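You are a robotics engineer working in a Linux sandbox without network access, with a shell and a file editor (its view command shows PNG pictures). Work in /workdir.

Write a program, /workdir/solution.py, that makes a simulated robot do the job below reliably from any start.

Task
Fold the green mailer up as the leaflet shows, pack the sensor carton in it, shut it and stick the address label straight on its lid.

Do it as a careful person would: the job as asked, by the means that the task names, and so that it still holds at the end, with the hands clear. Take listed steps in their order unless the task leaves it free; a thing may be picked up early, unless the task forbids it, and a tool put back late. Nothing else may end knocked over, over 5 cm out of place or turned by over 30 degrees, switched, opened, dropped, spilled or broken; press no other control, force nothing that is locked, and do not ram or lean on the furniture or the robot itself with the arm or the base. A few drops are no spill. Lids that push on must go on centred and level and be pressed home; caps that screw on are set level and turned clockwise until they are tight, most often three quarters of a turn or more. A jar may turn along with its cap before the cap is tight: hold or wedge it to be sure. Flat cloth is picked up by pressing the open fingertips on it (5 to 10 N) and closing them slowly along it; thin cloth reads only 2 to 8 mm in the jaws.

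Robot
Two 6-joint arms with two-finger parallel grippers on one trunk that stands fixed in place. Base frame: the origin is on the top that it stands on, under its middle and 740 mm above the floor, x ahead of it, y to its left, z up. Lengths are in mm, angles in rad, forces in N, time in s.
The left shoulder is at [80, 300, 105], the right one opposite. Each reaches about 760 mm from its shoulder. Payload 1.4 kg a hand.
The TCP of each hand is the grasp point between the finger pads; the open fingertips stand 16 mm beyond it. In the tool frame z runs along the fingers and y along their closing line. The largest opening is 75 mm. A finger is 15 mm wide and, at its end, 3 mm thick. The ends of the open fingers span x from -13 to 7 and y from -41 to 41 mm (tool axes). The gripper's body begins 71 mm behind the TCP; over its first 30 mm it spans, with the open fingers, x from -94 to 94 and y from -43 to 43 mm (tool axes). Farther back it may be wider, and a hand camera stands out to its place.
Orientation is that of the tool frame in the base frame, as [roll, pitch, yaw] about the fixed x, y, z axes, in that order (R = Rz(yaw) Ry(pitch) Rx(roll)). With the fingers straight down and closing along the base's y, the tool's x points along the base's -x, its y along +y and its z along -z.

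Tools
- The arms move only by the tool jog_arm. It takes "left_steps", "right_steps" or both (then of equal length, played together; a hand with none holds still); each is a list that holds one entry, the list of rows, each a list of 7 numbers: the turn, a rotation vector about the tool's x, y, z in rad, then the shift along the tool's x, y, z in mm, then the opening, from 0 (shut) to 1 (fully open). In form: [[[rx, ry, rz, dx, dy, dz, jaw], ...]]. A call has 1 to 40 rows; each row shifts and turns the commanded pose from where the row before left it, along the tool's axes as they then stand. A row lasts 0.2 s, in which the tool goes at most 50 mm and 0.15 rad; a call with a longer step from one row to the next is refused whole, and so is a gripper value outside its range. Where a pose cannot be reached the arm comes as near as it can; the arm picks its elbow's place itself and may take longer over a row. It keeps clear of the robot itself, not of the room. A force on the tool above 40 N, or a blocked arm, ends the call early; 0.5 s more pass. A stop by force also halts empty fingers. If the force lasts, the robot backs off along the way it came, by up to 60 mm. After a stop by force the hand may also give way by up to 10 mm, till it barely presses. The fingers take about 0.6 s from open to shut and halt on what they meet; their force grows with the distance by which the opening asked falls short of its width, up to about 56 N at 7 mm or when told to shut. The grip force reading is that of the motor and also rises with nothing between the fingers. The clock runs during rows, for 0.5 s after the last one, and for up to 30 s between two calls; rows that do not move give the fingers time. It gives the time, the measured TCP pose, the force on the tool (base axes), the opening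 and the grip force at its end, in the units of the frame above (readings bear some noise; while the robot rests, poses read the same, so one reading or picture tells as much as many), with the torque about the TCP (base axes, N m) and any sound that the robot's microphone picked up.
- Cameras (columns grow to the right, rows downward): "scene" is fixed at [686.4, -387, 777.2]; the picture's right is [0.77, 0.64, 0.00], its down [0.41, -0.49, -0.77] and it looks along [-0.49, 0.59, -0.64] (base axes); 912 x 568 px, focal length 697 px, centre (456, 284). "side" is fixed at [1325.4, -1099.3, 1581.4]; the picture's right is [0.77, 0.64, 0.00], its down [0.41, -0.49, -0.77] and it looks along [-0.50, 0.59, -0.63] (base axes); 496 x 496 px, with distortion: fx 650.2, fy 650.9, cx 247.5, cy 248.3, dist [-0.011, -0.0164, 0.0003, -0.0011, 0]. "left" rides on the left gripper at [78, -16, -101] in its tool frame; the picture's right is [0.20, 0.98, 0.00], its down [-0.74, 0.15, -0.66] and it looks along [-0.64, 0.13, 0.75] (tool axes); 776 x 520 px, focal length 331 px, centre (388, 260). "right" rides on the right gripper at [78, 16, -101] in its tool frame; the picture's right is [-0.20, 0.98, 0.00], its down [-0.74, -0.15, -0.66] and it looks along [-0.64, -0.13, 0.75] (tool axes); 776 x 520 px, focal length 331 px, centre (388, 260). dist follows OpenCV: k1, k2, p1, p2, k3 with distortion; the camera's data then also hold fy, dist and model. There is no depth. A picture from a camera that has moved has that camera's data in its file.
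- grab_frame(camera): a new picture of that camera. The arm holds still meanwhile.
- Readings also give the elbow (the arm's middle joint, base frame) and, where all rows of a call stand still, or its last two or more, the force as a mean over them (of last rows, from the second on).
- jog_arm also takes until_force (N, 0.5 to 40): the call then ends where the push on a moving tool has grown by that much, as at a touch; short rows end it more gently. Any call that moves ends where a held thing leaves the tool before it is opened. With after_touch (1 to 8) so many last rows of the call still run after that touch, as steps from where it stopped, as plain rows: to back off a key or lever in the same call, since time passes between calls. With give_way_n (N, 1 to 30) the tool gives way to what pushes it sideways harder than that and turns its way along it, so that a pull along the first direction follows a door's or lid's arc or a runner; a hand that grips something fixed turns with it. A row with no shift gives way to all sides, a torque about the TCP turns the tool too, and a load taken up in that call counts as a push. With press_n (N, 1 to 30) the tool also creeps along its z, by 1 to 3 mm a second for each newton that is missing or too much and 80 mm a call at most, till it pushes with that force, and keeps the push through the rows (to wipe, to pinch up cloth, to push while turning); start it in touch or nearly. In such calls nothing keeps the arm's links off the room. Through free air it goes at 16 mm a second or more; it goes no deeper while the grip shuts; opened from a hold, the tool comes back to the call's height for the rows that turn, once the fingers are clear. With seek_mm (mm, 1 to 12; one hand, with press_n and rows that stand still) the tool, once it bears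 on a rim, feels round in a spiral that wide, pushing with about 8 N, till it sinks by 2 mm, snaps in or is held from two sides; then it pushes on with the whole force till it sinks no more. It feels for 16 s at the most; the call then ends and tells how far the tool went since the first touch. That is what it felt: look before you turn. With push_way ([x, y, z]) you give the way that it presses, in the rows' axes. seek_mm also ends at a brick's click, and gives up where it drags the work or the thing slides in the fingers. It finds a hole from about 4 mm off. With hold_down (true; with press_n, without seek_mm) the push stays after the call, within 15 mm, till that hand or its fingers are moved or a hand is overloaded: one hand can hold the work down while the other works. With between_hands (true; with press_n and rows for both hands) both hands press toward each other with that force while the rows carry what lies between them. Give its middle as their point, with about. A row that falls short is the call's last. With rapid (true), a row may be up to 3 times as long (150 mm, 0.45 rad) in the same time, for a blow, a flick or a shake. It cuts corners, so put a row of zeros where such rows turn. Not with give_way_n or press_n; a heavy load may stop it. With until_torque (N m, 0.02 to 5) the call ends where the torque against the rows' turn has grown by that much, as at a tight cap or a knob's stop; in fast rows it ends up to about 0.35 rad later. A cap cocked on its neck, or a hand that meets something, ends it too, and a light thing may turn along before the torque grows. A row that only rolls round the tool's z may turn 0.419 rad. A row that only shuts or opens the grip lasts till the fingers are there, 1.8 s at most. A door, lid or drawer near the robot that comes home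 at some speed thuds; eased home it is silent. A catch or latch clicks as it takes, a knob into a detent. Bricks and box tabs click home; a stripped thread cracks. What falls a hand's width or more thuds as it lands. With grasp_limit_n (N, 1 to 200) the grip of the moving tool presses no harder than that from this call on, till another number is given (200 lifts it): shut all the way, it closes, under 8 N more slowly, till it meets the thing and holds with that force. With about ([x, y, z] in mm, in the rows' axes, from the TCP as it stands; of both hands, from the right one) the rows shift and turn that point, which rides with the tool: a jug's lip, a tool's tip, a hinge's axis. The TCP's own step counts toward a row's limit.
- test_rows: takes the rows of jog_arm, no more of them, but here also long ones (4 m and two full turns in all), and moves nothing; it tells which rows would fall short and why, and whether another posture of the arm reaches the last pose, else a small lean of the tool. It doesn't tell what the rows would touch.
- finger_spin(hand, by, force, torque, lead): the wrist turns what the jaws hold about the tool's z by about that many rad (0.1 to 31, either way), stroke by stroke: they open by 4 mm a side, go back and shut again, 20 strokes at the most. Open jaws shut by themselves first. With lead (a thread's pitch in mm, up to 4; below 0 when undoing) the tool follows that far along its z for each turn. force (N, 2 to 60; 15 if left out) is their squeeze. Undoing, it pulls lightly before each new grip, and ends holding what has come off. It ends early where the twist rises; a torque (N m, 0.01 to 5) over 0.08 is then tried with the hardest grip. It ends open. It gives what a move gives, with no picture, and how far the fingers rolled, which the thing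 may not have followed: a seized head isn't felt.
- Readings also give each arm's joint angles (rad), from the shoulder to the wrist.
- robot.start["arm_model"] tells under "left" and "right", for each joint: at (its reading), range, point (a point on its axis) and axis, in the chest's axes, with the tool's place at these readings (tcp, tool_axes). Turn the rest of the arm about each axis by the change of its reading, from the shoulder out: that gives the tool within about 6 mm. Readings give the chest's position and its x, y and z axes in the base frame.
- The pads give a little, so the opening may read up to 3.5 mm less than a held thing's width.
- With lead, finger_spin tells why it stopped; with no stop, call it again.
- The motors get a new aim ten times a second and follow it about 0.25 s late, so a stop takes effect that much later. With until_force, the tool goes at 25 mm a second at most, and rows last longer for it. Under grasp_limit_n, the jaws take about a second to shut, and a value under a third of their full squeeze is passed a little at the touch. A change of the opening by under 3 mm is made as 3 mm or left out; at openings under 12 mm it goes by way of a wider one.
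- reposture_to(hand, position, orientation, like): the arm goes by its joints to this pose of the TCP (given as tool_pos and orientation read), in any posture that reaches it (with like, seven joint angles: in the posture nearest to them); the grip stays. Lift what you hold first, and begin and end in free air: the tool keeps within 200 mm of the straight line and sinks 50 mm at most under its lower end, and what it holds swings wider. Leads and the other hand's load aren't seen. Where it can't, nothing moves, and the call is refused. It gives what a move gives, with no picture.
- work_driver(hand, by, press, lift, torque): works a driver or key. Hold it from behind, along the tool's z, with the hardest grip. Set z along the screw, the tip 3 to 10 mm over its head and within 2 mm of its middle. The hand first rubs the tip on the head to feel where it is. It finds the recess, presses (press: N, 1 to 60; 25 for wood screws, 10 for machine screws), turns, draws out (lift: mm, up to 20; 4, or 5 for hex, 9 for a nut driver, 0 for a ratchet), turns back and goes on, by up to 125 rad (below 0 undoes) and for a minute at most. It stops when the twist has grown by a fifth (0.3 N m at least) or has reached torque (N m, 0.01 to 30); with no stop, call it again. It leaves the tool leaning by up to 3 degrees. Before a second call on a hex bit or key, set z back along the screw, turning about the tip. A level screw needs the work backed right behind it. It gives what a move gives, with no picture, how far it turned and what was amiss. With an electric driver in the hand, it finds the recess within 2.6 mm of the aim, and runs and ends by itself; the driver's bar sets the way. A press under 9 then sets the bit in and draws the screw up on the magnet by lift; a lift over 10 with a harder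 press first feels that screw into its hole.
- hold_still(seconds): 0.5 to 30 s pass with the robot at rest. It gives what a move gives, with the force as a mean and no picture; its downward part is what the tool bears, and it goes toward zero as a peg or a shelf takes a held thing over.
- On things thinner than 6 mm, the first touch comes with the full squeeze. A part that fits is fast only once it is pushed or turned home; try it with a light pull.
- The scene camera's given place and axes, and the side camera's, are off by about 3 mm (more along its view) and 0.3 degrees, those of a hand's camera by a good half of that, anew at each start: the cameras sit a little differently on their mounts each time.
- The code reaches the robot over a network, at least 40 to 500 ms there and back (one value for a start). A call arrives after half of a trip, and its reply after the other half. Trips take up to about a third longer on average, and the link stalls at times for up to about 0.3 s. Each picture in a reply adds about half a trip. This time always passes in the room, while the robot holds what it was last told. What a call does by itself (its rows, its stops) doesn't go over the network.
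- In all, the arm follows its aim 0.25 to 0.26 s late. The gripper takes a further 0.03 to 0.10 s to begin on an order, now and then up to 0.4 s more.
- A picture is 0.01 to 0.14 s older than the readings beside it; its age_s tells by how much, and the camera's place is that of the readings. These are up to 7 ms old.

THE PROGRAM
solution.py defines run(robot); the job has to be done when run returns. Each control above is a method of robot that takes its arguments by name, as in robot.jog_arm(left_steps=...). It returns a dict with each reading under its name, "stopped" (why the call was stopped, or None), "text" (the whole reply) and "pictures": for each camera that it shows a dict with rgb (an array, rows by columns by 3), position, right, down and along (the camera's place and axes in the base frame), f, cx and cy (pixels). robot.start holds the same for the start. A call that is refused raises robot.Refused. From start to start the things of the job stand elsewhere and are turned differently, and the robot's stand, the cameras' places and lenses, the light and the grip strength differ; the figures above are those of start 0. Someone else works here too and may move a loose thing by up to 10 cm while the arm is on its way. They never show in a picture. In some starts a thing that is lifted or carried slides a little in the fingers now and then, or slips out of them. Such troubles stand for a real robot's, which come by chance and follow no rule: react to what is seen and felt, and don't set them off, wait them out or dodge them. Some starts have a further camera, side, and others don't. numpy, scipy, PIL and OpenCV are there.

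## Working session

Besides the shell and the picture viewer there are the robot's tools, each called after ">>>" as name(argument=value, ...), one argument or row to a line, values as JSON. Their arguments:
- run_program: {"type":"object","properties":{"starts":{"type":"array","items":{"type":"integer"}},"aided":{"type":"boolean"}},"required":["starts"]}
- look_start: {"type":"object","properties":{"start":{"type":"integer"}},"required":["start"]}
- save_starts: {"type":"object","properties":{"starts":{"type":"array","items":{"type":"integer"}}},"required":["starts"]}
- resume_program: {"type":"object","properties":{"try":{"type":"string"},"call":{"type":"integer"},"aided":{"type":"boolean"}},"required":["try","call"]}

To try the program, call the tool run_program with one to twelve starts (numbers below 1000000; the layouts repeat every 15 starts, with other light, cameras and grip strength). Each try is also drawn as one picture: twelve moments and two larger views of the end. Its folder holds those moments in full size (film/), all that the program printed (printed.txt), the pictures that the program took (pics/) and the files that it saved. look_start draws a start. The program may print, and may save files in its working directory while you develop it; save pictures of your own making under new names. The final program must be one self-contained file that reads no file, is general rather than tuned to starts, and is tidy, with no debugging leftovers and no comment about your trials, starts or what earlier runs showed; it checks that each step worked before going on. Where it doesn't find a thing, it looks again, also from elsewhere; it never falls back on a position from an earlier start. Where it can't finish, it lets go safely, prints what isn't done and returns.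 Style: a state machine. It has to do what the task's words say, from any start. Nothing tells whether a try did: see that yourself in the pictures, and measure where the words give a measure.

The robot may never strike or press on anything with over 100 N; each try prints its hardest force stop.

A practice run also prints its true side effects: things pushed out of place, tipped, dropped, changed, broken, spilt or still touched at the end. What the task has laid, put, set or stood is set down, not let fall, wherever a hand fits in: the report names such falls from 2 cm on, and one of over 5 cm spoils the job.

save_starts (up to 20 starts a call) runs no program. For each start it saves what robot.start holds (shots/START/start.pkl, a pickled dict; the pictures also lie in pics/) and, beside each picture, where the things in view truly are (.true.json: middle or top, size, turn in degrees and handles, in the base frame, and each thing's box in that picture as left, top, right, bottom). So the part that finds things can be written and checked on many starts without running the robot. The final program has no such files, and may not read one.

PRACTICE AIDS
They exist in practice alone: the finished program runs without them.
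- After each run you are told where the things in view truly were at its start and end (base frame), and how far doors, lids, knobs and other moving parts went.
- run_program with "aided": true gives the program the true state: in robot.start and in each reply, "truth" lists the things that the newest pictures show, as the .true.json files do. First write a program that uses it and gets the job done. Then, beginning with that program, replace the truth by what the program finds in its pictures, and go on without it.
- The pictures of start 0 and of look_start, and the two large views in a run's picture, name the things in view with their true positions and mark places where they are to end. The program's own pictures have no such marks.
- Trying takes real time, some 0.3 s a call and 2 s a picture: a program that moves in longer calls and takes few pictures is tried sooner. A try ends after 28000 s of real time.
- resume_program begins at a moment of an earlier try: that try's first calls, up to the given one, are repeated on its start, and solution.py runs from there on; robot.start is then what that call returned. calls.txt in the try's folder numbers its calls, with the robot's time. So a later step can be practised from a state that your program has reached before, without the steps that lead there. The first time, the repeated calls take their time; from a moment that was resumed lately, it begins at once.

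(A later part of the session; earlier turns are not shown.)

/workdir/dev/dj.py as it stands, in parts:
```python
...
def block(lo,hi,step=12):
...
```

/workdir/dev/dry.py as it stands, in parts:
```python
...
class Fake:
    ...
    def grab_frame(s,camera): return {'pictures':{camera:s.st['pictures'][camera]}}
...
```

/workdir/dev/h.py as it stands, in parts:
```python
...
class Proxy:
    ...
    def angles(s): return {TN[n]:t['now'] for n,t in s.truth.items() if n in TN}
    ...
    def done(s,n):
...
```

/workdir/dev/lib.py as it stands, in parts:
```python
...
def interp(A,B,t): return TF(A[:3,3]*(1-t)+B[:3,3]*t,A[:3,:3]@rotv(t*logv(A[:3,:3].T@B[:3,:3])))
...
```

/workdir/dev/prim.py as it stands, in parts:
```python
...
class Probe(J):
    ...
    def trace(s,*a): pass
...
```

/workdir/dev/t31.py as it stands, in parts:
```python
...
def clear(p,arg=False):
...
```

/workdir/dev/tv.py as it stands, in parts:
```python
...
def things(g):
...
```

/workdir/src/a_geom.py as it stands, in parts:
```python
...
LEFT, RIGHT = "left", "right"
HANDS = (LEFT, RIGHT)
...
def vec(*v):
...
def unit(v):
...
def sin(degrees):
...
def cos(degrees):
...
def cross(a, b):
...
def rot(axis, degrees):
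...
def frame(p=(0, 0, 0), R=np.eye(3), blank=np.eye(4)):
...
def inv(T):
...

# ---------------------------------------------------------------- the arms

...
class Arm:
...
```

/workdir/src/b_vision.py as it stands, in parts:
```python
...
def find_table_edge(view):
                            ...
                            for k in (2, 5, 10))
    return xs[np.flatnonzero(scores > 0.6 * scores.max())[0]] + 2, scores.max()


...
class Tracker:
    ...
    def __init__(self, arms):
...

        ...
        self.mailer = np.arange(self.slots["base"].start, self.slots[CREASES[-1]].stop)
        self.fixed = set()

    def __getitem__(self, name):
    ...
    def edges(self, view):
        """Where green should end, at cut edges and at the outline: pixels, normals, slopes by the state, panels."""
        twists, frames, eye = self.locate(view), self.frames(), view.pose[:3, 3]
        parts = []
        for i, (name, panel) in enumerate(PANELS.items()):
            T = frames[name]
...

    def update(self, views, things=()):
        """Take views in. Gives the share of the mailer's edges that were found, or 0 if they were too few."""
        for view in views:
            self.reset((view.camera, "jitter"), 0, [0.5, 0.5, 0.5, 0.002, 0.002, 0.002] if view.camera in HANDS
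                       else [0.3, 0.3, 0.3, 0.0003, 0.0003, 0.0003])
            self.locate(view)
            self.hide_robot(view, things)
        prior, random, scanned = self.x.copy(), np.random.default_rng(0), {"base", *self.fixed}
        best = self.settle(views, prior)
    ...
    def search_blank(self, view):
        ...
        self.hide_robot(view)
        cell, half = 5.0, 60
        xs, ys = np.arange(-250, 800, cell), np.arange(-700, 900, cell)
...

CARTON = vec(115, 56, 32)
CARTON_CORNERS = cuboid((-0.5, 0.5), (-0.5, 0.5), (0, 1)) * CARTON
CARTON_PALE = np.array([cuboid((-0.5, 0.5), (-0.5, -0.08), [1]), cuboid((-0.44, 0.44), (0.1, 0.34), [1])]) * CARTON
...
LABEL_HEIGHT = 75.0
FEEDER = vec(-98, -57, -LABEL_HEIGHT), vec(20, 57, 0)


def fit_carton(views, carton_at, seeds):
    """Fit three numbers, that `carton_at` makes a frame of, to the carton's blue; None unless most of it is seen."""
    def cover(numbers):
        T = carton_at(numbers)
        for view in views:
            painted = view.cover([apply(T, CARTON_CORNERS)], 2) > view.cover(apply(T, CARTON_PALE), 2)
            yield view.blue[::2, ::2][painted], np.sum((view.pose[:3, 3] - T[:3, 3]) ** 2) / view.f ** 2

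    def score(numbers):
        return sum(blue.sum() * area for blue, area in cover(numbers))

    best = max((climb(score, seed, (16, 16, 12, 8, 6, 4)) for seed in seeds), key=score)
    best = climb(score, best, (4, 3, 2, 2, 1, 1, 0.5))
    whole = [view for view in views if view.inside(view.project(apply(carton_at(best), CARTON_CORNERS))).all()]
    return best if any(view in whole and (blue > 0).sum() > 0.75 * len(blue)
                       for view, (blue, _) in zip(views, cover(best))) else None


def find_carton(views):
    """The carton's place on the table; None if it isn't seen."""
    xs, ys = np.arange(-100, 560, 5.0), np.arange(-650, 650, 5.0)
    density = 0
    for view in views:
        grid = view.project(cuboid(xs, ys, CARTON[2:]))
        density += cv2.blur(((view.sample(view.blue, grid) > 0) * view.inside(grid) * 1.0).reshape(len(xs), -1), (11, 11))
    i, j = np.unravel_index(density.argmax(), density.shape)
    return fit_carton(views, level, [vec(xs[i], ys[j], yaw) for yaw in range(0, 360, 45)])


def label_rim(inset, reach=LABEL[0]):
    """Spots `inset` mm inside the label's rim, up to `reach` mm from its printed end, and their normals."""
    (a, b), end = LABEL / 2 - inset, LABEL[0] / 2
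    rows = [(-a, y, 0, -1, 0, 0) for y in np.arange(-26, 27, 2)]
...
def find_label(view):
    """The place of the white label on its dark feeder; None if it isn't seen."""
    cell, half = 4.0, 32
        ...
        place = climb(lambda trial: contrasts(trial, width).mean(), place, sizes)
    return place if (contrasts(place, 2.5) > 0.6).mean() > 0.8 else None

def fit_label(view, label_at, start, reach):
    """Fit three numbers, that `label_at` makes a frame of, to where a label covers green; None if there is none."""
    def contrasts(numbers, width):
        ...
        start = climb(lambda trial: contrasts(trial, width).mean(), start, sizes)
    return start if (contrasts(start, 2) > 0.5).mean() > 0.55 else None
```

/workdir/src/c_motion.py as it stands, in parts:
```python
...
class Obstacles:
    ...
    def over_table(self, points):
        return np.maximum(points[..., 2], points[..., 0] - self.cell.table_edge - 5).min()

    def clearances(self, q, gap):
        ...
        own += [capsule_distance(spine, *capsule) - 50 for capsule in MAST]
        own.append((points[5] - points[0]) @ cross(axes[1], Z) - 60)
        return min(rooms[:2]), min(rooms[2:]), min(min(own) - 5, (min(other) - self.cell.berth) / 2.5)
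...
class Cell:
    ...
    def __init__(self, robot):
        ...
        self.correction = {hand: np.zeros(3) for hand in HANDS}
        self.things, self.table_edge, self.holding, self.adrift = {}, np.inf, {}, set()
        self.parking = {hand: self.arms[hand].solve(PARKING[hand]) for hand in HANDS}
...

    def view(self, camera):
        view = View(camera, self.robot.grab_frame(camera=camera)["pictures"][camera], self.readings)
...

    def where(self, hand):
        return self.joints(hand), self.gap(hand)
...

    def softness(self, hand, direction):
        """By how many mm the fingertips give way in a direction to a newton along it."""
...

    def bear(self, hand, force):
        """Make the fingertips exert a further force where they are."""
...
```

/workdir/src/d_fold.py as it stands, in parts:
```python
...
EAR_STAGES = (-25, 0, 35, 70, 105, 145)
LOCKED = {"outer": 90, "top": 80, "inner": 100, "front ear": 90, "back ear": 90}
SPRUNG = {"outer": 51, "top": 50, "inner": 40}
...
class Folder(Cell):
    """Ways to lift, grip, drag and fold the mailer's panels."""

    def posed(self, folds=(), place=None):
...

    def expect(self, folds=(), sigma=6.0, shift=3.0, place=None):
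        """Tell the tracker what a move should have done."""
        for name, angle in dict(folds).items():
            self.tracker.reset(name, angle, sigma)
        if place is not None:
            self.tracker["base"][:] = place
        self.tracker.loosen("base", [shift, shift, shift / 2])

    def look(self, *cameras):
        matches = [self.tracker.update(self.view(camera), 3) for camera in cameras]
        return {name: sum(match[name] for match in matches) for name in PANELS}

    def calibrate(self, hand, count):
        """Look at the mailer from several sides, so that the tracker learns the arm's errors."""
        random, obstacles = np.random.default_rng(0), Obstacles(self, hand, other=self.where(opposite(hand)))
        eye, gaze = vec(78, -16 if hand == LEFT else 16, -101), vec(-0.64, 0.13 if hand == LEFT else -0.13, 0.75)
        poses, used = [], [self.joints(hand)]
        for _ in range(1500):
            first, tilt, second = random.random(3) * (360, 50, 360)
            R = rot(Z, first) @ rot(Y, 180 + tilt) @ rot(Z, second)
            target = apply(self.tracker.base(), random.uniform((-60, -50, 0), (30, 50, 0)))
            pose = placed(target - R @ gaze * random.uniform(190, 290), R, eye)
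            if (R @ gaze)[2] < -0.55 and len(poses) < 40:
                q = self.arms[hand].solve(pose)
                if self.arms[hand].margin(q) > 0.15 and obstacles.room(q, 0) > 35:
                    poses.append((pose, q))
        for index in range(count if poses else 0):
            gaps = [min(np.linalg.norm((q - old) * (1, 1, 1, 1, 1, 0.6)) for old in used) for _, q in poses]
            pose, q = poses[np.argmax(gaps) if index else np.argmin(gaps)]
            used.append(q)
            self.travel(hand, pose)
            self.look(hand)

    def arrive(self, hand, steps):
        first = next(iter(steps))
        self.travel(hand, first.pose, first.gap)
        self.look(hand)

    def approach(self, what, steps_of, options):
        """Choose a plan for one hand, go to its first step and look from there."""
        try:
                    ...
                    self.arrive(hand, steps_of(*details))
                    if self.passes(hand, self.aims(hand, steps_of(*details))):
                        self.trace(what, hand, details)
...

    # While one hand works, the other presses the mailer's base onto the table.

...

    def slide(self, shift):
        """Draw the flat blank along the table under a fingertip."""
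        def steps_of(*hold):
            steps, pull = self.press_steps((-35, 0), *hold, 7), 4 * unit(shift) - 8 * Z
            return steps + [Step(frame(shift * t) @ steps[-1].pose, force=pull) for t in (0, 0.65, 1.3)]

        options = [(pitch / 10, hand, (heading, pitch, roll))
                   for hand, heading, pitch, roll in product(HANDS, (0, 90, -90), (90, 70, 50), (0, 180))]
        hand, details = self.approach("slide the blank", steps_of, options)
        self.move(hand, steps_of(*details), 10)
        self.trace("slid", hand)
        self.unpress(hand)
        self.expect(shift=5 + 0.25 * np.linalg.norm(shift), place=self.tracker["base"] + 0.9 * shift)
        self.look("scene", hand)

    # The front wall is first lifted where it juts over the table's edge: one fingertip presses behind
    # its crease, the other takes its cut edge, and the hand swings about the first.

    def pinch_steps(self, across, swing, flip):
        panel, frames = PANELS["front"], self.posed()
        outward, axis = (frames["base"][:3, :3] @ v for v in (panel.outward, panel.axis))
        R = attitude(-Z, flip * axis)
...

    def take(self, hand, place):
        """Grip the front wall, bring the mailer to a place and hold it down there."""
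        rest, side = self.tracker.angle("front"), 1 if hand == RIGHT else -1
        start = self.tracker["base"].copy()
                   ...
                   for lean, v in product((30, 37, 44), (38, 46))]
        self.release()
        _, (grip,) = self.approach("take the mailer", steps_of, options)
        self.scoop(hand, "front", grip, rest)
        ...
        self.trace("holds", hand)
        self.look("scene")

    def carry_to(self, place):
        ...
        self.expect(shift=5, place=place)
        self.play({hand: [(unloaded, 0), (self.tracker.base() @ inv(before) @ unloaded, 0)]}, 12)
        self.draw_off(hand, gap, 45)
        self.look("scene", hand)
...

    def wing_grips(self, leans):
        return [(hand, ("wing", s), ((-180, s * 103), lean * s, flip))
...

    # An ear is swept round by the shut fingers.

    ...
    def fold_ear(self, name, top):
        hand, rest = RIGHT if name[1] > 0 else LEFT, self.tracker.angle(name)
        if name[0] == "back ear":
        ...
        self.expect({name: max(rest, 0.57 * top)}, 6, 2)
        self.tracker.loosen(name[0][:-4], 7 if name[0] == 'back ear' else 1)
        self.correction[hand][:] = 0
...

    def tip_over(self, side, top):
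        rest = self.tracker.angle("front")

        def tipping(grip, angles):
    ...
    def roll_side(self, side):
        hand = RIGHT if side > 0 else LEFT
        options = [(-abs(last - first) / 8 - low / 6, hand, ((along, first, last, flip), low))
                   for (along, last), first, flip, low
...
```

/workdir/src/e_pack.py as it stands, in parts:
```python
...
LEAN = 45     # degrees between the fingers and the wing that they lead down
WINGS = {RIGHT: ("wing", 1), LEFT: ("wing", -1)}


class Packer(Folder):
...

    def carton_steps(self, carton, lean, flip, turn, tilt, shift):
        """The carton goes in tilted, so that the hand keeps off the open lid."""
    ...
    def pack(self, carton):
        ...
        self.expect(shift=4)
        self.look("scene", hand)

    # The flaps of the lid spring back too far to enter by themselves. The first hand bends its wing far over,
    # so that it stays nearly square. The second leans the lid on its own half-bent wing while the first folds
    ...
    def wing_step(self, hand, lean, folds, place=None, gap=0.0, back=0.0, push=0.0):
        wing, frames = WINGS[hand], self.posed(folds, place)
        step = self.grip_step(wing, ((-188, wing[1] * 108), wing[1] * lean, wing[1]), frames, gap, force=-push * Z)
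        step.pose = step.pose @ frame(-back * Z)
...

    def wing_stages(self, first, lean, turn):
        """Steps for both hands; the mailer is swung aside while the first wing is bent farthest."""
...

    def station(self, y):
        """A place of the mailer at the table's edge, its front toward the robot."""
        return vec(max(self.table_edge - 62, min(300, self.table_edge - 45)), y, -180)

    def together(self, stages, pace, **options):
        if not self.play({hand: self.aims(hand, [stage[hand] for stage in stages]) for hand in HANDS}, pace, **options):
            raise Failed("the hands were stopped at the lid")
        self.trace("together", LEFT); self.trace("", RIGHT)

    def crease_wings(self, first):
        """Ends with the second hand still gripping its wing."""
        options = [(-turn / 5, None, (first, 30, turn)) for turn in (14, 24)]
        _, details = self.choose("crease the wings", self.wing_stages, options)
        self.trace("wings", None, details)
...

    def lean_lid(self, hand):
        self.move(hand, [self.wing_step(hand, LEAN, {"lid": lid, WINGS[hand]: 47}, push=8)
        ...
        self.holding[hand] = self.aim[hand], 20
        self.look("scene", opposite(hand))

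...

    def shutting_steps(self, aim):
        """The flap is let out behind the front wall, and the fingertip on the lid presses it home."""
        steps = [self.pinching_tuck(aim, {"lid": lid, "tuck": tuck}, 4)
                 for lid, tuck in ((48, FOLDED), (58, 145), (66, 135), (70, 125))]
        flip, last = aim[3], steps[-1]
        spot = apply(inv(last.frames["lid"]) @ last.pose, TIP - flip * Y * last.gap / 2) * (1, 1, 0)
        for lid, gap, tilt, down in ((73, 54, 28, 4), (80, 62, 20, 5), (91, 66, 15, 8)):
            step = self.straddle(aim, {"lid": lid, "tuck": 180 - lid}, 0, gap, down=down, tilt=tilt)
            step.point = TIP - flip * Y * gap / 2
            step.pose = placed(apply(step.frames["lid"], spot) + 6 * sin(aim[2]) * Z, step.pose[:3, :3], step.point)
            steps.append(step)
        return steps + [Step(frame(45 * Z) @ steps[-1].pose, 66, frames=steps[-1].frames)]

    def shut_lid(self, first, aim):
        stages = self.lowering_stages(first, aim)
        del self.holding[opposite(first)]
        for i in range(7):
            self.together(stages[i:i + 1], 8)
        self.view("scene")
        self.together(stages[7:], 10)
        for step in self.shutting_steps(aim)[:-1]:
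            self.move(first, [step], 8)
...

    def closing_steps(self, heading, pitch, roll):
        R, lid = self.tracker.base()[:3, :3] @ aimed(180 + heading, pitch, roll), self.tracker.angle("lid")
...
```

View /workdir/v/m.png

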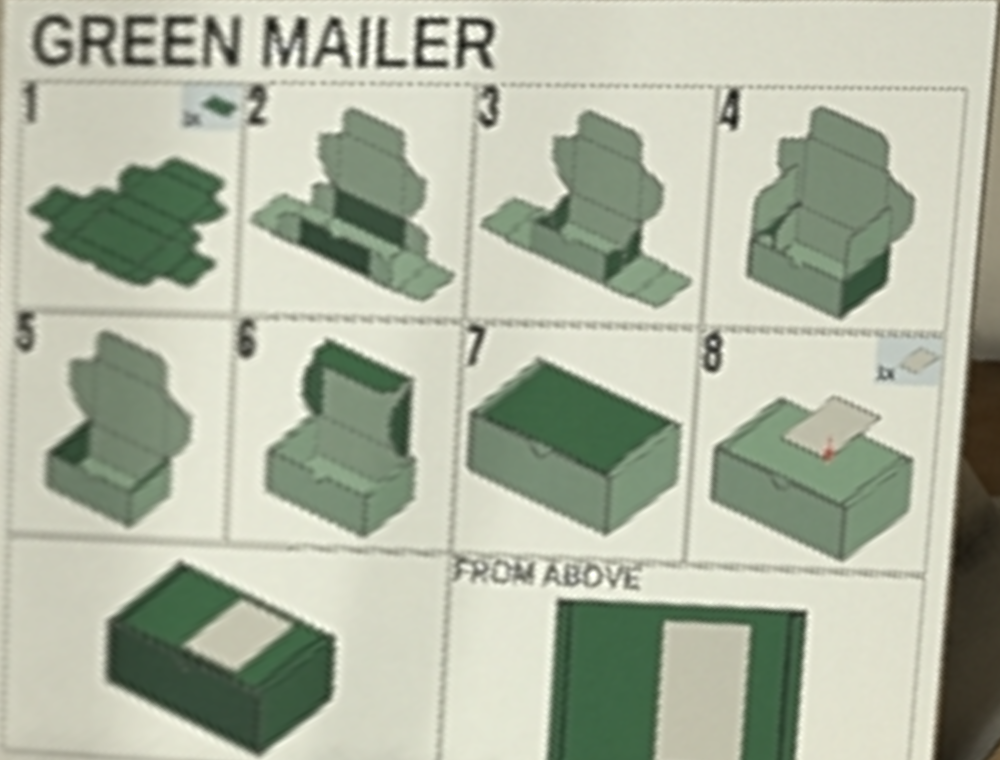

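```bash
cd /workdir/src; mkdir -p ../bak/01; cp *.py ../bak/01/; python3 - <<'E'
import re
def sub(s,a,b,n=1):
    assert s.count(a)>=1,a
    return s.replace(a,b) if n==0 else s.replace(a,b,n)
def cut(s,a,b,new=''):
    i=s.index(a); j=s.index(b,i) if b else len(s); return s[:i]+new+s[j:]

# ---- vision
s=open('b_vision.py').read()
s=cut(s,'def fit_carton','def label_rim','''def fit_carton(views, carton_at, seeds):
    """Fit three numbers, that `carton_at` makes a frame of, to the carton's blue; and whether most of it is seen."""
    def cover(numbers):
        T = carton_at(numbers)
        for view in views:
            painted = view.cover([apply(T, CARTON_CORNERS)], 2) > view.cover(apply(T, CARTON_PALE), 2)
            yield view.blue[::2, ::2][painted], np.sum((view.pose[:3, 3] - T[:3, 3]) ** 2) / view.f ** 2

    def score(numbers):
        return sum(blue.sum() * area for blue, area in cover(numbers))

    best = max((climb(score, seed, (12, 12, 8, 8, 6, 4)) for seed in seeds), key=score)
    best = climb(score, best, (4, 3, 2, 2, 1, 1, 0.5))
    corners = apply(carton_at(best), CARTON_CORNERS)
    return best, any(view.inside(view.project(corners)).all() and (blue > 0).sum() > 0.7 * len(blue)
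                     for view, (blue, _) in zip(views, cover(best)))


def find_carton(view):
    """The likeliest place of the carton on the table, and whether that is sure."""
    grid = cuboid(np.arange(-60, 560, 5), np.arange(-650, 650, 5), [CARTON[2]])
    pixels = view.project(grid)
    blue = (view.sample(view.blue, pixels) > 0) & view.inside(pixels)
    if not blue.any():
        return vec(200, 0, 0), False
    spots = grid[blue, :2]
    middle = spots[cKDTree(spots).query_ball_point(spots, 40, return_length=True).argmax()]
    middle = spots[np.linalg.norm(spots - middle, axis=1) < CARTON[0]].mean(0)
    return fit_carton([view], level, [vec(*middle, yaw) for yaw in range(0, 360, 30)])


''')
s=sub(s,'''"""The place of the white label on its dark feeder; None if it isn't seen."""''','''"""The likeliest place of the white label on its dark feeder, and whether that is sure."""''')
s=sub(s,'''    return place if (contrasts(place, 2.5) > 0.6).mean() > 0.8 else None''','''    return place, (contrasts(place, 2.5) > 0.6).mean() > 0.8''')
s=sub(s,'''to where a label covers green; None if there is none."""''','''to where a label covers green; and whether one does."""''')
s=sub(s,'''    return start if (contrasts(start, 2) > 0.5).mean() > 0.55 else None''','''    return start, (contrasts(start, 2) > 0.5).mean() > 0.55''')
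s=sub(s,'''    def update(self, views, things=()):
        """Take views in. Gives the share of the mailer's edges that were found, or 0 if they were too few."""
        for view in views:
            self.reset((view.camera, "jitter"), 0, [0.5, 0.5, 0.5, 0.002, 0.002, 0.002] if view.camera in HANDS
                       else [0.3, 0.3, 0.3, 0.0003, 0.0003, 0.0003])
            self.locate(view)
            self.hide_robot(view, things)
''','''    def prepare(self, view, things=()):
        """Place a new view, and mask the robot and other convex things in it."""
        self.reset((view.camera, "jitter"), 0, [0.5, 0.5, 0.5, 0.002, 0.002, 0.002] if view.camera in HANDS
                   else [0.3, 0.3, 0.3, 0.0003, 0.0003, 0.0003])
        self.locate(view)
        self.hide_robot(view, things)
        return view

    def update(self, views):
        """Take views in. Gives the share of the mailer's edges that were found, or 0 if they were too few."""
        for name in set(CREASES) - self.fixed:
            self.loosen(name, 2.5 if abs(self.angle(name)) > 5 else 0.5)
''')
s=sub(s,'''        self.locate(view)
        self.hide_robot(view)
        cell, half = 5.0, 60''','''        cell, half = 5.0, 60''')
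s=sub(s,'''        self.fixed = set()
''','''        self.fixed, self.matched = set(), np.zeros((0, 2), int)
''')
s=sub(s,'''FEEDER = vec(-98, -57, -LABEL_HEIGHT), vec(20, 57, 0)''','''FEEDER = vec(-98, -57, -LABEL_HEIGHT), vec(20, 57, 0)  # opposite corners, label frame''')
open('b_vision.py','w').write(s)

s=open('a_geom.py').read()
s=sub(s,'''# ---------------------------------------------------------------- the arms''','''def block(low, high):
    """Points all over the walls and the top of an upright block."""
    grid = cuboid(*(np.linspace(a, b, int((b - a) / 12) + 2) for a, b in zip(low, high)))
    return grid[np.isclose(grid, high).any(1) | np.isclose(grid, low)[:, :2].any(1)]


# ---------------------------------------------------------------- the arms''')
open('a_geom.py','w').write(s)

# ---- motion
s=open('c_motion.py').read()
s=sub(s,"np.maximum(points[..., 2], points","np.maximum(points[..., 2] - self.cell.floor, points")
s=sub(s,"        own.append((points[5] - points[0]) @ cross(axes[1], Z) - 60)","        own += [(points[5] - points[0]) @ cross(axes[1], Z) - 60, corners[:, 0].min() + 50]")
s=sub(s,"self.things, self.table_edge, self.holding, self.adrift = {}, np.inf, {}, set()","self.table_edge, self.floor = np.inf, LABEL_HEIGHT\n        self.things, self.holding, self.adrift = {}, {}, set()")
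s=cut(s,'    def view(self, camera):','    def where(')
s=cut(s,'    def softness(','    def bear(')
open('c_motion.py','w').write(s)

# ---- fold
s=open('d_fold.py').read()
s=cut(s,'    def expect(self','    def approach(','''    def expect(self, folds=(), sigma=6.0, shift=3.0, place=None):
        """Tell the tracker what a move should have done."""
        for name, angle in dict(folds).items():
            if name not in self.tracker.fixed:
                self.tracker.reset(name, angle, sigma)
        if place is not None:
            self.tracker["base"][:] = place
        self.tracker.loosen("base", [shift, shift, shift / 2])

    def view(self, camera, covering=()):
        picture = self.robot.grab_frame(camera=camera)["pictures"][camera]
        riders = [apply(self.tracker.base(), corners) for corners in self.riders.values()]
        return self.tracker.prepare(View(camera, picture, self.readings), [*self.things.values(), *riders, *covering])

    def look(self, *hands, covering=()):
        """Bring the tracker up to date with the scene camera and these hands' cameras."""
        self.views = [self.view(camera, covering) for camera in (*hands, "scene")]
        if not self.tracker.update(self.views) and len(self.tracker.matched) >= 60:
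            raise Failed("lost sight of the mailer")

    def viewpoints(self, hand, target, distances, steepness):
        """Up to 40 poses, with their joint angles, from which a hand's camera looks down at a point."""
        random, obstacles = np.random.default_rng(0), Obstacles(self, hand, other=self.where(opposite(hand)))
        side, found = 1 if hand == LEFT else -1, []
        eye, gaze = vec(78, -16 * side, -101), unit((-0.35, 0.07 * side, 0.93))
        for first, tilt, second in random.random((1500, 3)) * (360, 50, 360):
            R = rot(Z, first) @ rot(Y, 180 + tilt) @ rot(Z, second)
            if -(R @ gaze)[2] > sin(steepness) and len(found) < 40:
                pose = placed(target - R @ gaze * random.uniform(*distances), R, eye)
                q = self.arms[hand].solve(pose)
                if self.arms[hand].margin(q) > 0.15 and obstacles.room(q, 0) > 30:
                    found.append((pose, q))
        return found

    def calibrate(self, hand, count):
        """Look at the mailer from several sides, so that the tracker learns the arm's errors."""
        self.park(opposite(hand))
        poses, used = self.viewpoints(hand, apply(self.tracker.base(), -15 * X), (210, 310), 38), [self.joints(hand)]
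        for index in range(count if poses else 0):
            gaps = [min(np.linalg.norm((q - old) * (1, 1, 1, 1, 1, 0.6)) for old in used) for _, q in poses]
            pose, q = poses[np.argmax(gaps) if index else np.argmin(gaps)]
            used.append(q)
            self.travel(hand, pose)
            self.look(hand)

    def view_from_above(self, point, distances=(250, 330)):
        """A picture of a point by the nearer hand; None if it can't get there."""
        hand = LEFT if point[1] > 0 else RIGHT
        self.park(opposite(hand))
        poses = self.viewpoints(hand, point, distances, 65)
        if poses:
            self.travel(hand, min(poses, key=lambda pose: np.abs(pose[1] - self.joints(hand)).max())[0])
            return self.view(hand)

    def seek(self, what, finder):
        """A thing's place and the view that shows it: from the last pictures, else by searching the table."""
        views, spots, tried = list(self.views), list(cuboid((130, 310), range(-520, 521, 208), [0])), []
        while spots:
            for view in views:
                place, sure = finder(view)
                if sure:
                    return place, view
            hint = vec(*place[:2], 0)
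            spots.sort(key=lambda spot: np.linalg.norm(spot - hint))
            tried.append(hint if len(tried) < 4 and len(tried) % 2 == 0 else spots.pop(0))
            views = [view for view in [self.view_from_above(tried[-1])] if view]
        raise Failed("did not find " + what)

    def arrive(self, hand, steps):
        first, planned = next(iter(steps)), self.tracker["base"].copy()
        self.travel(hand, first.pose, first.gap)
        self.look(hand)
        if np.abs((self.tracker["base"] - planned) * (1, 1, 2)).max() > 16:
            raise Failed("the mailer is not where it was")

''')
s=sub(s,'''    """Ways to lift, grip, drag and fold the mailer's panels."""
''','''    """Ways to watch the mailer, and to lift, grip, drag and fold its panels."""

    def __init__(self, robot):
        super().__init__(robot)
        self.views, self.riders = [], {}
''')
s=sub(s,"if self.passes(hand, self.aims(hand, steps_of(*details))):","if self.passes(hand, self.aims(hand, [step for step in steps_of(*details) if not step.beside])):")
s=cut(s,"    # While one hand works, the other presses","    # The front wall is first lifted",'''    def slide(self, shift):
        """Draw the flat blank along the table under a fingertip."""
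        def steps_of(heading, pitch, roll):
            base, pull = self.tracker.base(), 4 * unit(shift) - 8 * Z
            R = base[:3, :3] @ aimed(heading, pitch, roll)
            down = placed(apply(base, (-35, 0, CARD + 3 * cos(pitch))), R, TIP)
            return [Step(frame(20 * Z - R[:, 2] * 25) @ down), Step(frame(4 * Z) @ down),
                    *[Step(frame(-2 * Z) @ down, force=-2 * Z)] * 3, Step(down, force=-7 * Z),
                    *(Step(frame(shift * t) @ down, force=pull) for t in (0, 0.65, 1.3))]

        options = [(pitch / 10, hand, (heading, pitch, roll))
                   for hand, heading, pitch, roll in product(HANDS, (0, 90, -90), (90, 70, 50), (0, 180))]
        hand, details = self.approach("slide the blank", steps_of, options)
        self.move(hand, steps_of(*details), 10)
        self.trace("slid", hand)
        pose = self.pose(hand)
        self.move(hand, [Step(pose), Step(frame(20 * Z - pose[:3, 2] * 25) @ pose)], 12)
        self.expect(shift=5 + 0.25 * np.linalg.norm(shift), place=self.tracker["base"] + 0.9 * shift)
        self.look(hand)

''')
s=s.replace('self.look("scene", hand)','self.look(hand)').replace('self.look("scene")','self.look()')
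s=sub(s,'''    def take(self, hand, place):
        """Grip the front wall, bring the mailer to a place and hold it down there."""
''','''    def station(self, y):
        """A place of the mailer at the table's edge, its front toward the robot."""
        return vec(max(self.table_edge - 62, min(300, self.table_edge - 45)), y, -180)

    def release(self):
        if self.holding:
            super().release()
            self.expect({"front": 83}, 4, 4)

    def take(self, hand, place):
        """Grip the front wall, bring the mailer to a place and hold it down there."""
        self.release()
''')
s=sub(s,'''        self.release()
        _, (grip,) = self.approach("take''','''        _, (grip,) = self.approach("take''')
s=sub(s,'''        self.play({hand: [(unloaded, 0), (self.tracker.base() @ inv(before) @ unloaded, 0)]}, 12)
''','''        self.play({hand: [(unloaded, 0), (self.tracker.base() @ inv(before) @ unloaded, 0)]}, 12)
''')
s=cut(s,'    def wing_grips(','    # An ear is swept','''    def wing_grips(self, hand, leans):
        side = WINGS[hand][1]
        return [((-180, side * 103), side * lean, flip) for lean, flip in product(leans, SIDES)]

    def raise_back(self, hand, top):
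        rest, wing = self.tracker.angle("back"), WINGS[hand]

        def raising(grip, bend, last, count):
            return [self.back_step(wing, grip, rest + (top - rest) * t, bend + (last - bend) * t)
                    for t in np.linspace(0, 1, count)]

        def steps_of(grip, bend, last):
            return [*islice(self.scoop_steps(wing, grip, bend), 2), *raising(grip, bend, last, 4),
                    self.back_step(wing, grip, KEEPS * top, last)]

        options = [(-(bend + last) / 4, hand, (grip, bend, last)) for grip, bend, last
                   in product(self.wing_grips(hand, (-30, -15, 0, 15, 30)), (15, 25, 35, 45), (0, 15, 30))
                   if last <= bend]
        _, (grip, bend, last) = self.approach("raise the back wall", steps_of, options)
        self.scoop(hand, wing, grip, bend)
        self.move(hand, raising(grip, bend, last, 10)[1:])
        self.trace("up", hand)
        self.wait(6)
        self.move(hand, [self.back_step(wing, grip, back, last) for back in np.linspace(top, KEEPS * top, 5)[1:]])
        self.expect({"back": KEEPS * top, "lid": 0, wing: last}, 6, 3)
        self.let_go(hand, wing, grip)
        self.expect({wing: max(0, 0.5 * bend - 8)}, 6, 1)
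        self.look(hand)

    def fold_back(self, hand, top):
        """Stand the back wall plumb, after bending it on to `top` if that is more."""
        rest, wing, plumb = self.tracker.angle("back"), WINGS[hand], 85

        def steps_of(grip, bend, last):
            steps = [*islice(self.scoop_steps(wing, grip, bend), 2), self.back_step(wing, grip, plumb, bend),
                     self.back_step(wing, grip, top, last)]
            steps[-1].beside = Step(PARKING[opposite(hand)]) if top > 100 else None
            return steps

        def swing(start, end, push, moments):
            self.move(hand, [self.back_step(wing, grip, back, np.interp(back, (plumb, 150), (bend, last)), push, moment)
                             for back, moment in zip(np.linspace(start, end, 7), np.linspace(*moments, 7))][1:])

        options = [(-(bend - last) / 4, hand, (grip, bend + self.tracker.angle(wing), last)) for grip, bend, last
                   in product(self.wing_grips(hand, (-60, -45, -30, -15, 15, 30, 45, 60)), (0, 12, 24), (0, -12))]
        _, (grip, bend, last) = self.approach("fold the back wall", steps_of, options)
        self.scoop(hand, wing, grip, bend)
        swing(rest, plumb, 0, (80, 180))
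        self.trace("plumb", hand)
        if top > 100:
            self.move(hand, [self.back_step(wing, grip, plumb, bend, 12, 180)])
            self.expect({"back": plumb, "lid": -LID_BACK, wing: bend}, 6, 2)
            self.release()
            self.park(opposite(hand))
            self.trace("alone", hand)
            swing(plumb, top, 12, (200, 330))
            self.trace("over", hand)
            self.wait(8)
            swing(top, 92, 10, (250, 40))
        self.move(hand, [self.back_step(wing, grip, 92, 0, 0, 80)])
        self.trim(hand, self.back_step(wing, grip, 92, 0))
        self.trace("returned", hand)
        self.expect({"back": 85, "lid": 0, wing: 0}, 6, 6)
        self.let_go(hand, wing, grip)
        self.look(hand)

''')
s=sub(s,'''LOCKED = {"outer": 90, "top": 80, "inner": 100,''','''WORKER = {1: RIGHT, -1: LEFT}
WINGS = {hand: ("wing", side) for side, hand in WORKER.items()}
LOCKED = {"outer": 90, "top": 86, "inner": 94,''')
s=sub(s,"hand, rest = RIGHT if name[1] > 0 else LEFT, self.tracker.angle(name)","hand, rest = WORKER[name[1]], self.tracker.angle(name)")
s=sub(s,"        hand = RIGHT if side > 0 else LEFT\n","        hand = WORKER[side]\n")
s=sub(s,"7 if name[0] == 'back ear' else 1",'7 if name[0] == "back ear" else 1')
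s=sub(s,'''    def tip_over(self, side, top):
''','''    def tip_over(self, side, top):
        self.release()
''')
s=sub(s,'''        self.look(hand)
        return clicks''','''        if clicks:
            self.tracker.fixed |= {(name, side) for name in LOCKED}
        self.look(hand)''')
open('d_fold.py','w').write(s)

# ---- pack
s=open('e_pack.py').read()
s=sub(s,"CARTON = vec(115, 56, 32)\n","")
s=sub(s,'WINGS = {RIGHT: ("wing", 1), LEFT: ("wing", -1)}\n','')
s=cut(s,'    def carton_steps(','    # The flaps of the lid','''    def note_carton(self, place):
        self.carton = level(place)
        self.things["carton"] = apply(self.carton, block(CARTON_CORNERS[0], CARTON_CORNERS[-1]))

    def carton_steps(self, lean, flip, turn, tilt, shift, slip=0.0):
        """The carton goes in tilted, so that the hand keeps off the open lid."""
        hold = placed((0, 0, 19), attitude(vec(sin(lean), 0, -cos(lean)), flip * X), TIP)
        goal = self.tracker.base() @ frame((shift, 0, CARD + CARTON[1] / 2 * sin(tilt)), rot(Y, tilt) @ rot(Z, turn))
        start, end = self.carton @ hold, goal @ frame(-slip * X) @ hold
        lifted, over = frame(78 * Z) @ start, frame(goal[:3, 2] * 74) @ end
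        touch = ["carton", "base"]
        return [Step(frame(55 * Z) @ start, 75), Step(start, 75, touch=touch),
                *(Step(blend(lifted, over, t), CARTON[1], touch=touch) for t in np.linspace(0, 1, 6)),
                Step(end, CARTON[1] + 5, frames=self.posed({"lid": -LID_BACK}), touch=touch)]

    def carry(self, hand, steps, pace):
        self.move(hand, [Step(step.pose) for step in steps], pace)
        if not 47 < self.gap(hand) < 62:
            raise Failed("the carton is not in the fingers")

    def pack(self):
        options = [(-abs(lean) / 10 - tilt / 4, hand, (lean, flip, turn, tilt, shift))
                   for hand, lean, flip, turn, tilt, shift
                   in product(HANDS, (0, 15, -15), SIDES, (90, -90), (6, 10, 14), (-8, -4, 0, 4))]
        hand, details = self.approach("pack the carton", self.carton_steps, options)
        place, sure = find_carton(self.views[0])
        if not sure or np.abs(apply(level(place), CARTON_CORNERS) - apply(self.carton, CARTON_CORNERS)).max() > 25:
            raise Failed("the carton is not where it was")
        self.note_carton(place)
        steps = self.carton_steps(*details)
        self.move(hand, steps[:1])
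        self.trim(hand, steps[0])
        self.move(hand, steps[1:2], 12)
        self.set_gap(hand, 0, grasp_limit_n=30)
        self.trace("gripped", hand)
        del self.things["carton"]
        try:
            self.carry(hand, steps[2:-1], 20)
            held = self.pose(hand) @ inv(steps[1].pose) @ self.carton
            self.look(hand, covering=[apply(held, CARTON_CORNERS * 1.2)])
            slip, sure = fit_carton(self.views[:1], lambda n: held @ frame((n[0], 0, n[1] / 2), rot(Y, n[2] / 2)),
                                    [np.zeros(3)])
            self.trace("over", hand, (slip, sure))
            *_, over, down = self.carton_steps(*details, slip[0] * sure)
            self.carry(hand, [over], 10)
            self.trim(hand, over)
            self.carry(hand, [down], 10)
            self.trace("down", hand)
            if self.pose(hand)[2, 3] > down.pose[2, 3] + 22:
                raise Failed("the carton caught on a wall")
        except Failed:
            if self.gap(hand) > 20:
                self.move(hand, [Step(step.pose) for step in steps[-2:0:-1]])
                self.draw_off(hand, 75, 55)
            raise
        self.draw_off(hand, CARTON[1] + 6, 70)
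        self.riders["carton"] = apply(level(vec(0, 0, 90), CARD), CARTON_CORNERS)
        self.expect(shift=4)
        self.look(hand)

''')
s=sub(s,"((-188, wing[1] * 108), wing[1] * lean","((-192, wing[1] * 110), wing[1] * lean")
s=cut(s,'    def wing_stages(','    def lean_lid(','''    def wing_phases(self, first, turn):
        """Runs of steps for both hands, each with the seconds to wait after it.

        The mailer is swung aside by `turn` while the first wing is bent farthest.
        """
        second, side, start = opposite(first), WINGS[first][1], self.tracker["base"].copy()
        rests, goal = [self.tracker.angle(WINGS[hand]) for hand in (first, second)], self.station(-25 * side)

        def stage(angles, moved=1.0, swung=0.0, gaps=(0, 0), back=0.0, lean=25):
            folds = {"lid": 0, "tuck": -8, WINGS[first]: angles[0], WINGS[second]: angles[1]}
            place = start + (goal - start) * moved + side * swung * turn * Z
            return paired({first: self.wing_step(first, 26, folds, place, gaps[0], back),
                           second: self.wing_step(second, lean, folds, place, gaps[1], back)})

        over = ((30, 0.2, 0), (60, 0.5, 0.1), (86, 0.8, 0.4), (112, 1, 0.7), (130, 1, 0.9), (144, 1, 1))
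        return [([stage(rests, 0, 0, (24, 24), 40), stage(rests, 0, 0, (24, 24))], 0),
                ([stage(rests, 0)], 0),
                ([stage((max(angle, rests[0]), 0), moved, swung) for angle, moved, swung in over], 6),
                ([stage((115, 0), 1, 0.7), stage((95, 0), 1, 0.3), stage((84, 0))], 0),
                ([stage((84, 0), gaps=(0, 16), lean=lean) for lean in (25, 25, 25, LEAN)], 0),
                ([stage((84, 0), lean=LEAN)], 0),
                ([stage((84, angle), lean=LEAN) for angle in (25, 50, 70, 86)], 3),
                ([stage((84, angle), lean=LEAN) for angle in (66, 48)], 0)]

    def together(self, stages, pace, **options):
        if not self.play({hand: self.aims(hand, [stage[hand] for stage in stages]) for hand in HANDS}, pace, **options):
            raise Failed("the hands were stopped at the lid")
        self.trace("together", LEFT)
        self.trace("", RIGHT)
        if any(stages[-1][hand].gap == 0 and not 1 < self.gap(hand) < 6 for hand in HANDS):
            raise Failed("a wing is not in the fingers")

    def crease_wings(self, first):
        """Ends with the second hand still gripping its wing."""
        def stages_of(turn):
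            return [stage for stages, _ in self.wing_phases(first, turn) for stage in stages]

        _, details = self.choose("crease the wings", stages_of, [(-turn / 5, None, (turn,)) for turn in (22, 28, 34)])
        self.trace("wings", None, details)
        for hand in HANDS:
            self.arrive(hand, [stages_of(*details)[0][hand]])
        for stages, seconds in self.wing_phases(first, *details):
            self.together(stages, 12, grasp_limit_n=GRIP)
            if seconds:
                self.wait(seconds)
        self.draw_off(first, 20, 45)
        self.expect({"lid": 0, "tuck": 0, WINGS[first]: 82, WINGS[opposite(first)]: 48}, 5, 5,
                    self.station(-25 * WINGS[first][1]))

''')
s=s.replace('self.look("scene", opposite(hand))','self.look(opposite(hand))').replace('self.look("scene", hand)','self.look(hand)')
s=cut(s,'    def shutting_steps(','    def closing_steps(','''    def shutting_steps(self, aim):
        """The pinch is eased as the lid sinks, which lets the flap out behind the front wall."""
        steps = [self.pinching_tuck(aim, {"lid": lid, "tuck": tuck}, 4)
                 for lid, tuck in ((48, FOLDED), (58, 145), (66, 135), (71, 124), (72, 108))]
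        return steps + [Step(steps[-1].pose @ frame(-back * Z), 50, frames=steps[-1].frames) for back in (0, 60)]

    def shut_lid(self, first, aim):
        stages = self.lowering_stages(first, aim)
        del self.holding[opposite(first)]
        self.together(stages[:7], 8)
        self.together(stages[7:], 10)
        steps = self.shutting_steps(aim)
        self.move(first, steps[:-2], 6)
        self.trace("shut", first)
        self.move(first, steps[-2:], 8)
        self.trace("off", first)
        self.riders.clear()
        self.expect({"lid": 70, "tuck": 100, **{wing: 87 for wing in WINGS.values()}}, 5, 5)
        self.look(*HANDS)

''')
open('e_pack.py','w').write(s)
E
cat > f_label.py <<'E'
from e_pack import *


# ---------------------------------------------------------------- the label

JUTS = 27   # mm of the label that are clear of the feeder
PINCH = 14  # mm from its end at which the fingertips take it
SAG = 5     # degrees by which it hangs from them
ON_LID = frame((1, 20, 60))


class Labeller(Packer):
    """Ways to take the label from its feeder and to stick it on the lid."""

    def note_label(self, place):
        self.label = level(place, LABEL_HEIGHT)
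        self.things["feeder"] = apply(self.label, block(*FEEDER))

    def pinching_label(self, label, lean, free, bend, rise, gap=0.0, back=0.0):
        """`free` mm of the label, up to the fingertips, rise from its plane; the fingers slope by `bend`."""
        along = vec(-cos(lean), sin(lean), 0)
        R = rot(Y, -bend) @ np.array([cross(Z, along), Z, along]).T
        point = (LABEL[0] / 2 - PINCH - free) * X + free * vec(cos(rise), 0, sin(rise))
        return Step(label @ placed(point, R, TIP - Y * gap / 2 + back * Z), gap, touch=["lid"])

    def peeling_steps(self, lean, bend):
        """The lower finger bends the jutting end up, so that the hand can come from above."""
        slope = vec(cos(bend), 0, sin(bend))

        def under(rise, gap, slack=0.0, back=0.0):
            step = self.pinching_label(self.label, lean, 0, bend, 0, gap, back)
            end = (JUTS - 3) * vec(cos(rise) - 1, 0, sin(rise)) + PINCH * (X - slope) + slack * cross(Y, slope)
            step.pose = frame(self.label[:3, :3] @ end) @ step.pose
            return step

        return [under(0, 58, 9, 50), under(0, 58, 9), under(0, 48), under(bend / 3, 30), under(0.7 * bend, 16),
                under(0.7 * bend, 0),
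                *(self.pinching_label(self.label, lean, free, bend, bend) for free in (40, 80, 130))]

    def laying_steps(self, lean, amiss=np.zeros(3), bend=40):
        """The free end goes down first. `amiss` is how far the label sits from where the hand means it to be."""
        goal = self.tracker.base() @ ON_LID @ inv(level(amiss))
        steps = [self.pinching_label(frame(height * Z) @ goal, lean, free, bend, rise) for height, free, rise
                 in ((80, 80, bend), (22, 80, bend), (0, 80, bend), (0, 78, 0.7 * bend), (0, 70, 0.45 * bend),
                     (0, 42, 0.42 * bend))]
        return steps + [self.pinching_label(goal, lean, 42, bend, 0.42 * bend, 14, back) for back in (0, 45)]

    def peel(self):
        """Take the label; gives the fingers' lean to it."""
        options = [(-abs(lean - 30) / 5 - abs(bend - 60) / 5, LEFT, (lean, bend))
                   for lean, bend in product((20, 30, 40), (50, 60, 70))]
        _, (lean, bend) = self.choose(
            "take the label", lambda lean, bend: self.peeling_steps(lean, bend) + self.laying_steps(lean), options)
        steps = self.peeling_steps(lean, bend)
        self.travel(LEFT, steps[0].pose, steps[0].gap)
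        self.trim(LEFT, steps[0])
        self.move(LEFT, steps[1:2], 10)
        self.trim(LEFT, steps[1])
        self.trace("under", LEFT, (lean, bend))
        self.move(LEFT, steps[2:5], 4)
        self.move(LEFT, steps[5:6], 4, grasp_limit_n=30)
        self.move(LEFT, steps[6:], 8)
        self.trace("peeled", LEFT)
        return lean

    def dab(self, aim, spot, height, push=0.0):
        goal = self.tracker.base() @ ON_LID
        point = apply(goal, (*spot, height + 3 * cos(aim[1])))
        return Step(placed(point, goal[:3, :3] @ aimed(*aim), TIP), 0, -push * Z, touch=["lid"])

    def dabs(self, aim, spot, push):
        return [self.dab(aim, spot, *load) for load in ((9, 0), (-2, 2), (-2, 2), (0, push), (0, push), (0, 2), (9, 0))]

    def label_amiss(self, lean):
        """By what shift and turn the held label misses its place, as the right hand sees it; None if it isn't held."""
        held = self.pose(LEFT) @ inv(self.pinching_label(np.eye(4), lean, 0, 0, 0).pose)
        held = held @ turn_about((LABEL[0] / 2 - PINCH) * X, Y, SAG)
        self.look(RIGHT, covering=[apply(held, cuboid((-57, 47), (-40, 40), (-6, 6)))])
        goal, view = self.tracker.base() @ ON_LID, self.views[0]
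        self.tracker.hide_robot(view)
        seen, sure = fit_label(view, lambda n: goal @ level(n) @ inv(goal) @ held, np.zeros(3), 70)
        self.trace("label", LEFT, (seen, sure))
        return seen if sure else None

    def lay(self, lean):
        """The left hand rolls the label onto the lid; the right one pins it there while the left lets go."""
        steps = self.laying_steps(lean)
        self.park(RIGHT)
        self.travel(LEFT, steps[0].pose)
        self.move(LEFT, steps[1:2])
        self.trim(LEFT, steps[1])

        def pinning(*aim):
            watching, pressing = self.dab(aim, (-30, 30), 70), self.dab(aim, (-12, 6), 0)
            watching.beside, pressing.beside = steps[1], steps[5]
            return [watching, pressing]

        options = [(-abs(heading + 60) / 10, RIGHT, (heading, pitch, roll))
                   for heading, pitch, roll in product((-45, -60, -75), (50, 60), (-135, -115, -155))]
        _, aim = self.choose("pin the label", pinning, options)
        self.travel(RIGHT, pinning(*aim)[0].pose)
        amiss = self.label_amiss(lean)
        if amiss is None:
            raise Failed("the label is not in the fingers")
        steps = self.laying_steps(lean, amiss)
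        self.move(LEFT, steps[1:2], 6)
        self.trim(LEFT, steps[1])
        self.move(LEFT, steps[2:6], 4)
        self.trace("laid", LEFT)
        self.move(RIGHT, [self.dab(aim, (-12, 6), 30)])
        self.trim(RIGHT, self.dab(aim, (-12, 6), 30))
        self.move(RIGHT, self.dabs(aim, (-12, 6), 10)[:4], 8)
        self.move(LEFT, steps[6:7] * 3 + steps[7:], 4)
        self.trace("let go", LEFT)
        self.move(RIGHT, [self.dab(aim, (-12, 6), 0), self.dab(aim, (-12, 6), 40)], 8)
        self.riders["label"] = apply(ON_LID, cuboid((-50, 50), (-36, 36), (0, 4)))

    def rub_down(self):
        """Press the label on, spot by spot from its middle outward."""
        spots = list(product((0, -20, 20, -39, 39), (0, -21, 21)))
        options = [(pitch / 5, hand, (180 + WINGS[hand][1] * heading, pitch, WINGS[hand][1] * roll))
                   for hand, heading, pitch, roll in product(HANDS, (0, 30), (85, 70), (180, 135, -135))]
        hand, aim = self.approach("press the label on", lambda *aim: [
            self.dab(aim, (0, 0), 45), *(self.dab(aim, spot, 0) for spot in spots[::4])], options)
        self.trim(hand, self.dab(aim, (0, 0), 45))
        self.move(hand, [step for spot in spots for step in self.dabs(aim, spot, 7)] + [self.dab(aim, (0, 0), 60)], 12)
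        self.trace("rubbed", hand)
        self.expect(shift=3)
        self.look(hand)
E
cat > g_job.py <<'E'
from f_label import *
from collections import Counter


# ---------------------------------------------------------------- the job

MOST_VISITS = 18    # to one state
MOST_FAILURES = 4   # in one state


class Job(Labeller):
    """The state machine. A state checks how things stand, does one step and names the state that comes next."""

    def survey(self):
        """find the table's edge, the mailer, the carton and the label"""
        self.views = [self.view("scene")]
        self.table_edge = find_table_edge(self.views[0])
        if self.tracker.search_blank(self.views[0]) < 0.35 or not self.tracker.update(self.views):
            raise Failed("did not find the mailer")
        sightings = []
        for what, finder, note in (("the carton", find_carton, self.note_carton),
                                   ("the label", find_label, self.note_label)):
            place, view = self.seek(what, finder)
            note(place)
            sightings.append((view, finder, note))
        self.floor = 0.0
        self.calibrate(LEFT, 4)
        self.calibrate(RIGHT, 3)
        for view, finder, note in sightings:
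            self.tracker.locate(view)
            place, sure = finder(view)
            if sure:
                note(place)
        return self.lift_front

    def lift_front(self):
        """lift the front wall"""
        if self.tracker.angle("front") > 28:
            return self.turn_round
        places = [across for across in (0, -25, 25, -45, 45) if 16 < self.overhang(across) < 46]
        if places:
            self.pinch_up(places)
        else:
            self.slide((30 - self.overhang(0)) * X)
        return self.lift_front

    def turn_round(self):
        """turn the mailer's front toward the robot"""
        goal = vec(self.table_edge - 95, 70, -180)
        if (np.abs(self.tracker["base"] - goal) < (40, 50, 18)).all():
            return self.stand_front
        self.drag(goal)
        return self.turn_round

    def stand_front(self):
        """fold the front wall"""
        if self.tracker.angle("front") > 70:
            return self.stand_back
        self.fold_front(142)
        return self.stand_front

    def held_for(self, side):
        """Whether the other hand holds the mailer for work on this side; if not, it takes hold."""
        holder = WORKER[-side]
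        if holder in self.holding:
            return True
        self.take(holder, vec(self.table_edge - 62, side * (50 + 2 * max(0, 380 - self.table_edge)), -180))
        return False

    def stand_back(self):
        """fold the back wall"""
        back = self.tracker.angle("back")
        if back > 68:
            return self.fold_ears
        if self.held_for(1):
            if back < 35:
                self.raise_back(RIGHT, 85)
            else:
                self.fold_back(RIGHT, 146)
        return self.stand_back

    def fold_ears(self):
        """fold the ears in"""
        for side, ear in product(SIDES, ("back ear", "front ear")):
            if self.tracker.angle((ear, side)) < 55:
                if self.held_for(side):
                    self.fold_ear((ear, side), 148)
                return self.fold_ears
        return self.lock_sides

    def lock_sides(self):
        """roll the side walls over and click them home"""
        for side in (-1, 1):
            if ("inner", side) not in self.tracker.fixed:
                if min(self.tracker.angle((ear, side)) for ear in ("back ear", "front ear")) < 45:
                    return self.fold_ears
                if self.tracker.angle(("outer", side)) < 18:
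                    self.tip_over(side, 52)
                elif self.held_for(side):
                    if self.tracker.angle("back") < 78:
                        self.fold_back(WORKER[side], 93)
                    else:
                        self.roll_side(side)
                return self.lock_sides
        self.expect({"front": 89, "back": 90}, 1, 0)
        self.tracker.fixed |= {"front", "back"}
        return self.pack_carton

    def pack_carton(self):
        """pack the carton"""
        if self.holding:
            self.carry_to(self.station(0))
        place, _ = self.seek("the carton", find_carton)
        if (np.abs(apply(inv(self.tracker.base()), (*place[:2], 0))[:2]) < 30).all():
            return self.fold_flaps
        self.riders.clear()
        self.note_carton(place)
        if np.abs(self.tracker["base"] - self.station(0)).max() > 25:
            self.take(LEFT, self.station(0))
        else:
            self.pack()
        return self.pack_carton

    def fold_flaps(self):
        """fold the lid's flaps and lead them in"""
        self.crease_wings(RIGHT)
        self.lean_lid(LEFT)
        self.shut_lid(RIGHT, self.fold_tuck(RIGHT))
        return self.press_home

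    def press_home(self):
        """press the lid home"""
        if self.tracker.angle("lid") > 85:
            return self.stick_label
        self.press_lid()
        return self.press_home

    def stick_label(self):
        """stick the label on the lid"""
        self.views = [view for view in [self.view_from_above(self.label[:3, 3], (170, 230))] if view] or self.views
        self.note_label(self.seek("the label", find_label)[0])
        self.lay(self.peel())
        return self.press_label

    def press_label(self):
        """press the label on"""
        self.rub_down()
        return self.clear_hands

    def clear_hands(self):
        """take the hands away"""
        self.withdraw()

    def withdraw(self):
        """Let go of everything and park the arms."""
        for hand in HANDS:
            if hand not in self.holding and Obstacles(self, hand).room(*self.where(hand)) < 12:
                self.draw_off(hand, max(24, self.gap(hand)), 45)
        self.release()
        for hand in HANDS * 2:
            with suppress(Failed):
                self.park(hand)

    def recover(self):
        """Get clear and see anew how things stand."""
        self.withdraw()
        self.tracker.loosen("base", [12, 12, 6])
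        for name in set(CREASES) - self.tracker.fixed:
            self.tracker.loosen(name, 8 if abs(self.tracker.angle(name)) > 5 else 1)
        for hand in HANDS:
            with suppress(Failed):
                self.calibrate(hand, 1)

    def work(self):
        state, visits, failures = self.survey, Counter(), Counter()
        while state:
            self.trace_state(state)
            visits[state.__name__] += 1
            if visits[state.__name__] > MOST_VISITS or failures[state.__name__] >= MOST_FAILURES:
                self.withdraw()
                print("Not done: could not %s, nor do what comes after that." % state.__doc__)
                return
            try:
                state = state()
            except (Failed, self.robot.Refused) as trouble:
                print("Trying again to %s: %s." % (state.__doc__, trouble))
                failures[state.__name__] += 1
                self.recover()
        print("Done.")


def run(robot):
    Job(robot).work()
E
sed -i 's/    return xs\[np.flatnonzero(scores > 0.6 \* scores.max())\[0\]\] + 2, scores.max()/    return xs[np.argmax(scores > 0.6 * scores.max())] + 2/' b_vision.py; grep -n "scores > 0.6" b_vision.py; python3 -c "import g_job"
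```

```text
113:    return xs[np.argmax(scores > 0.6 * scores.max())] + 2
```

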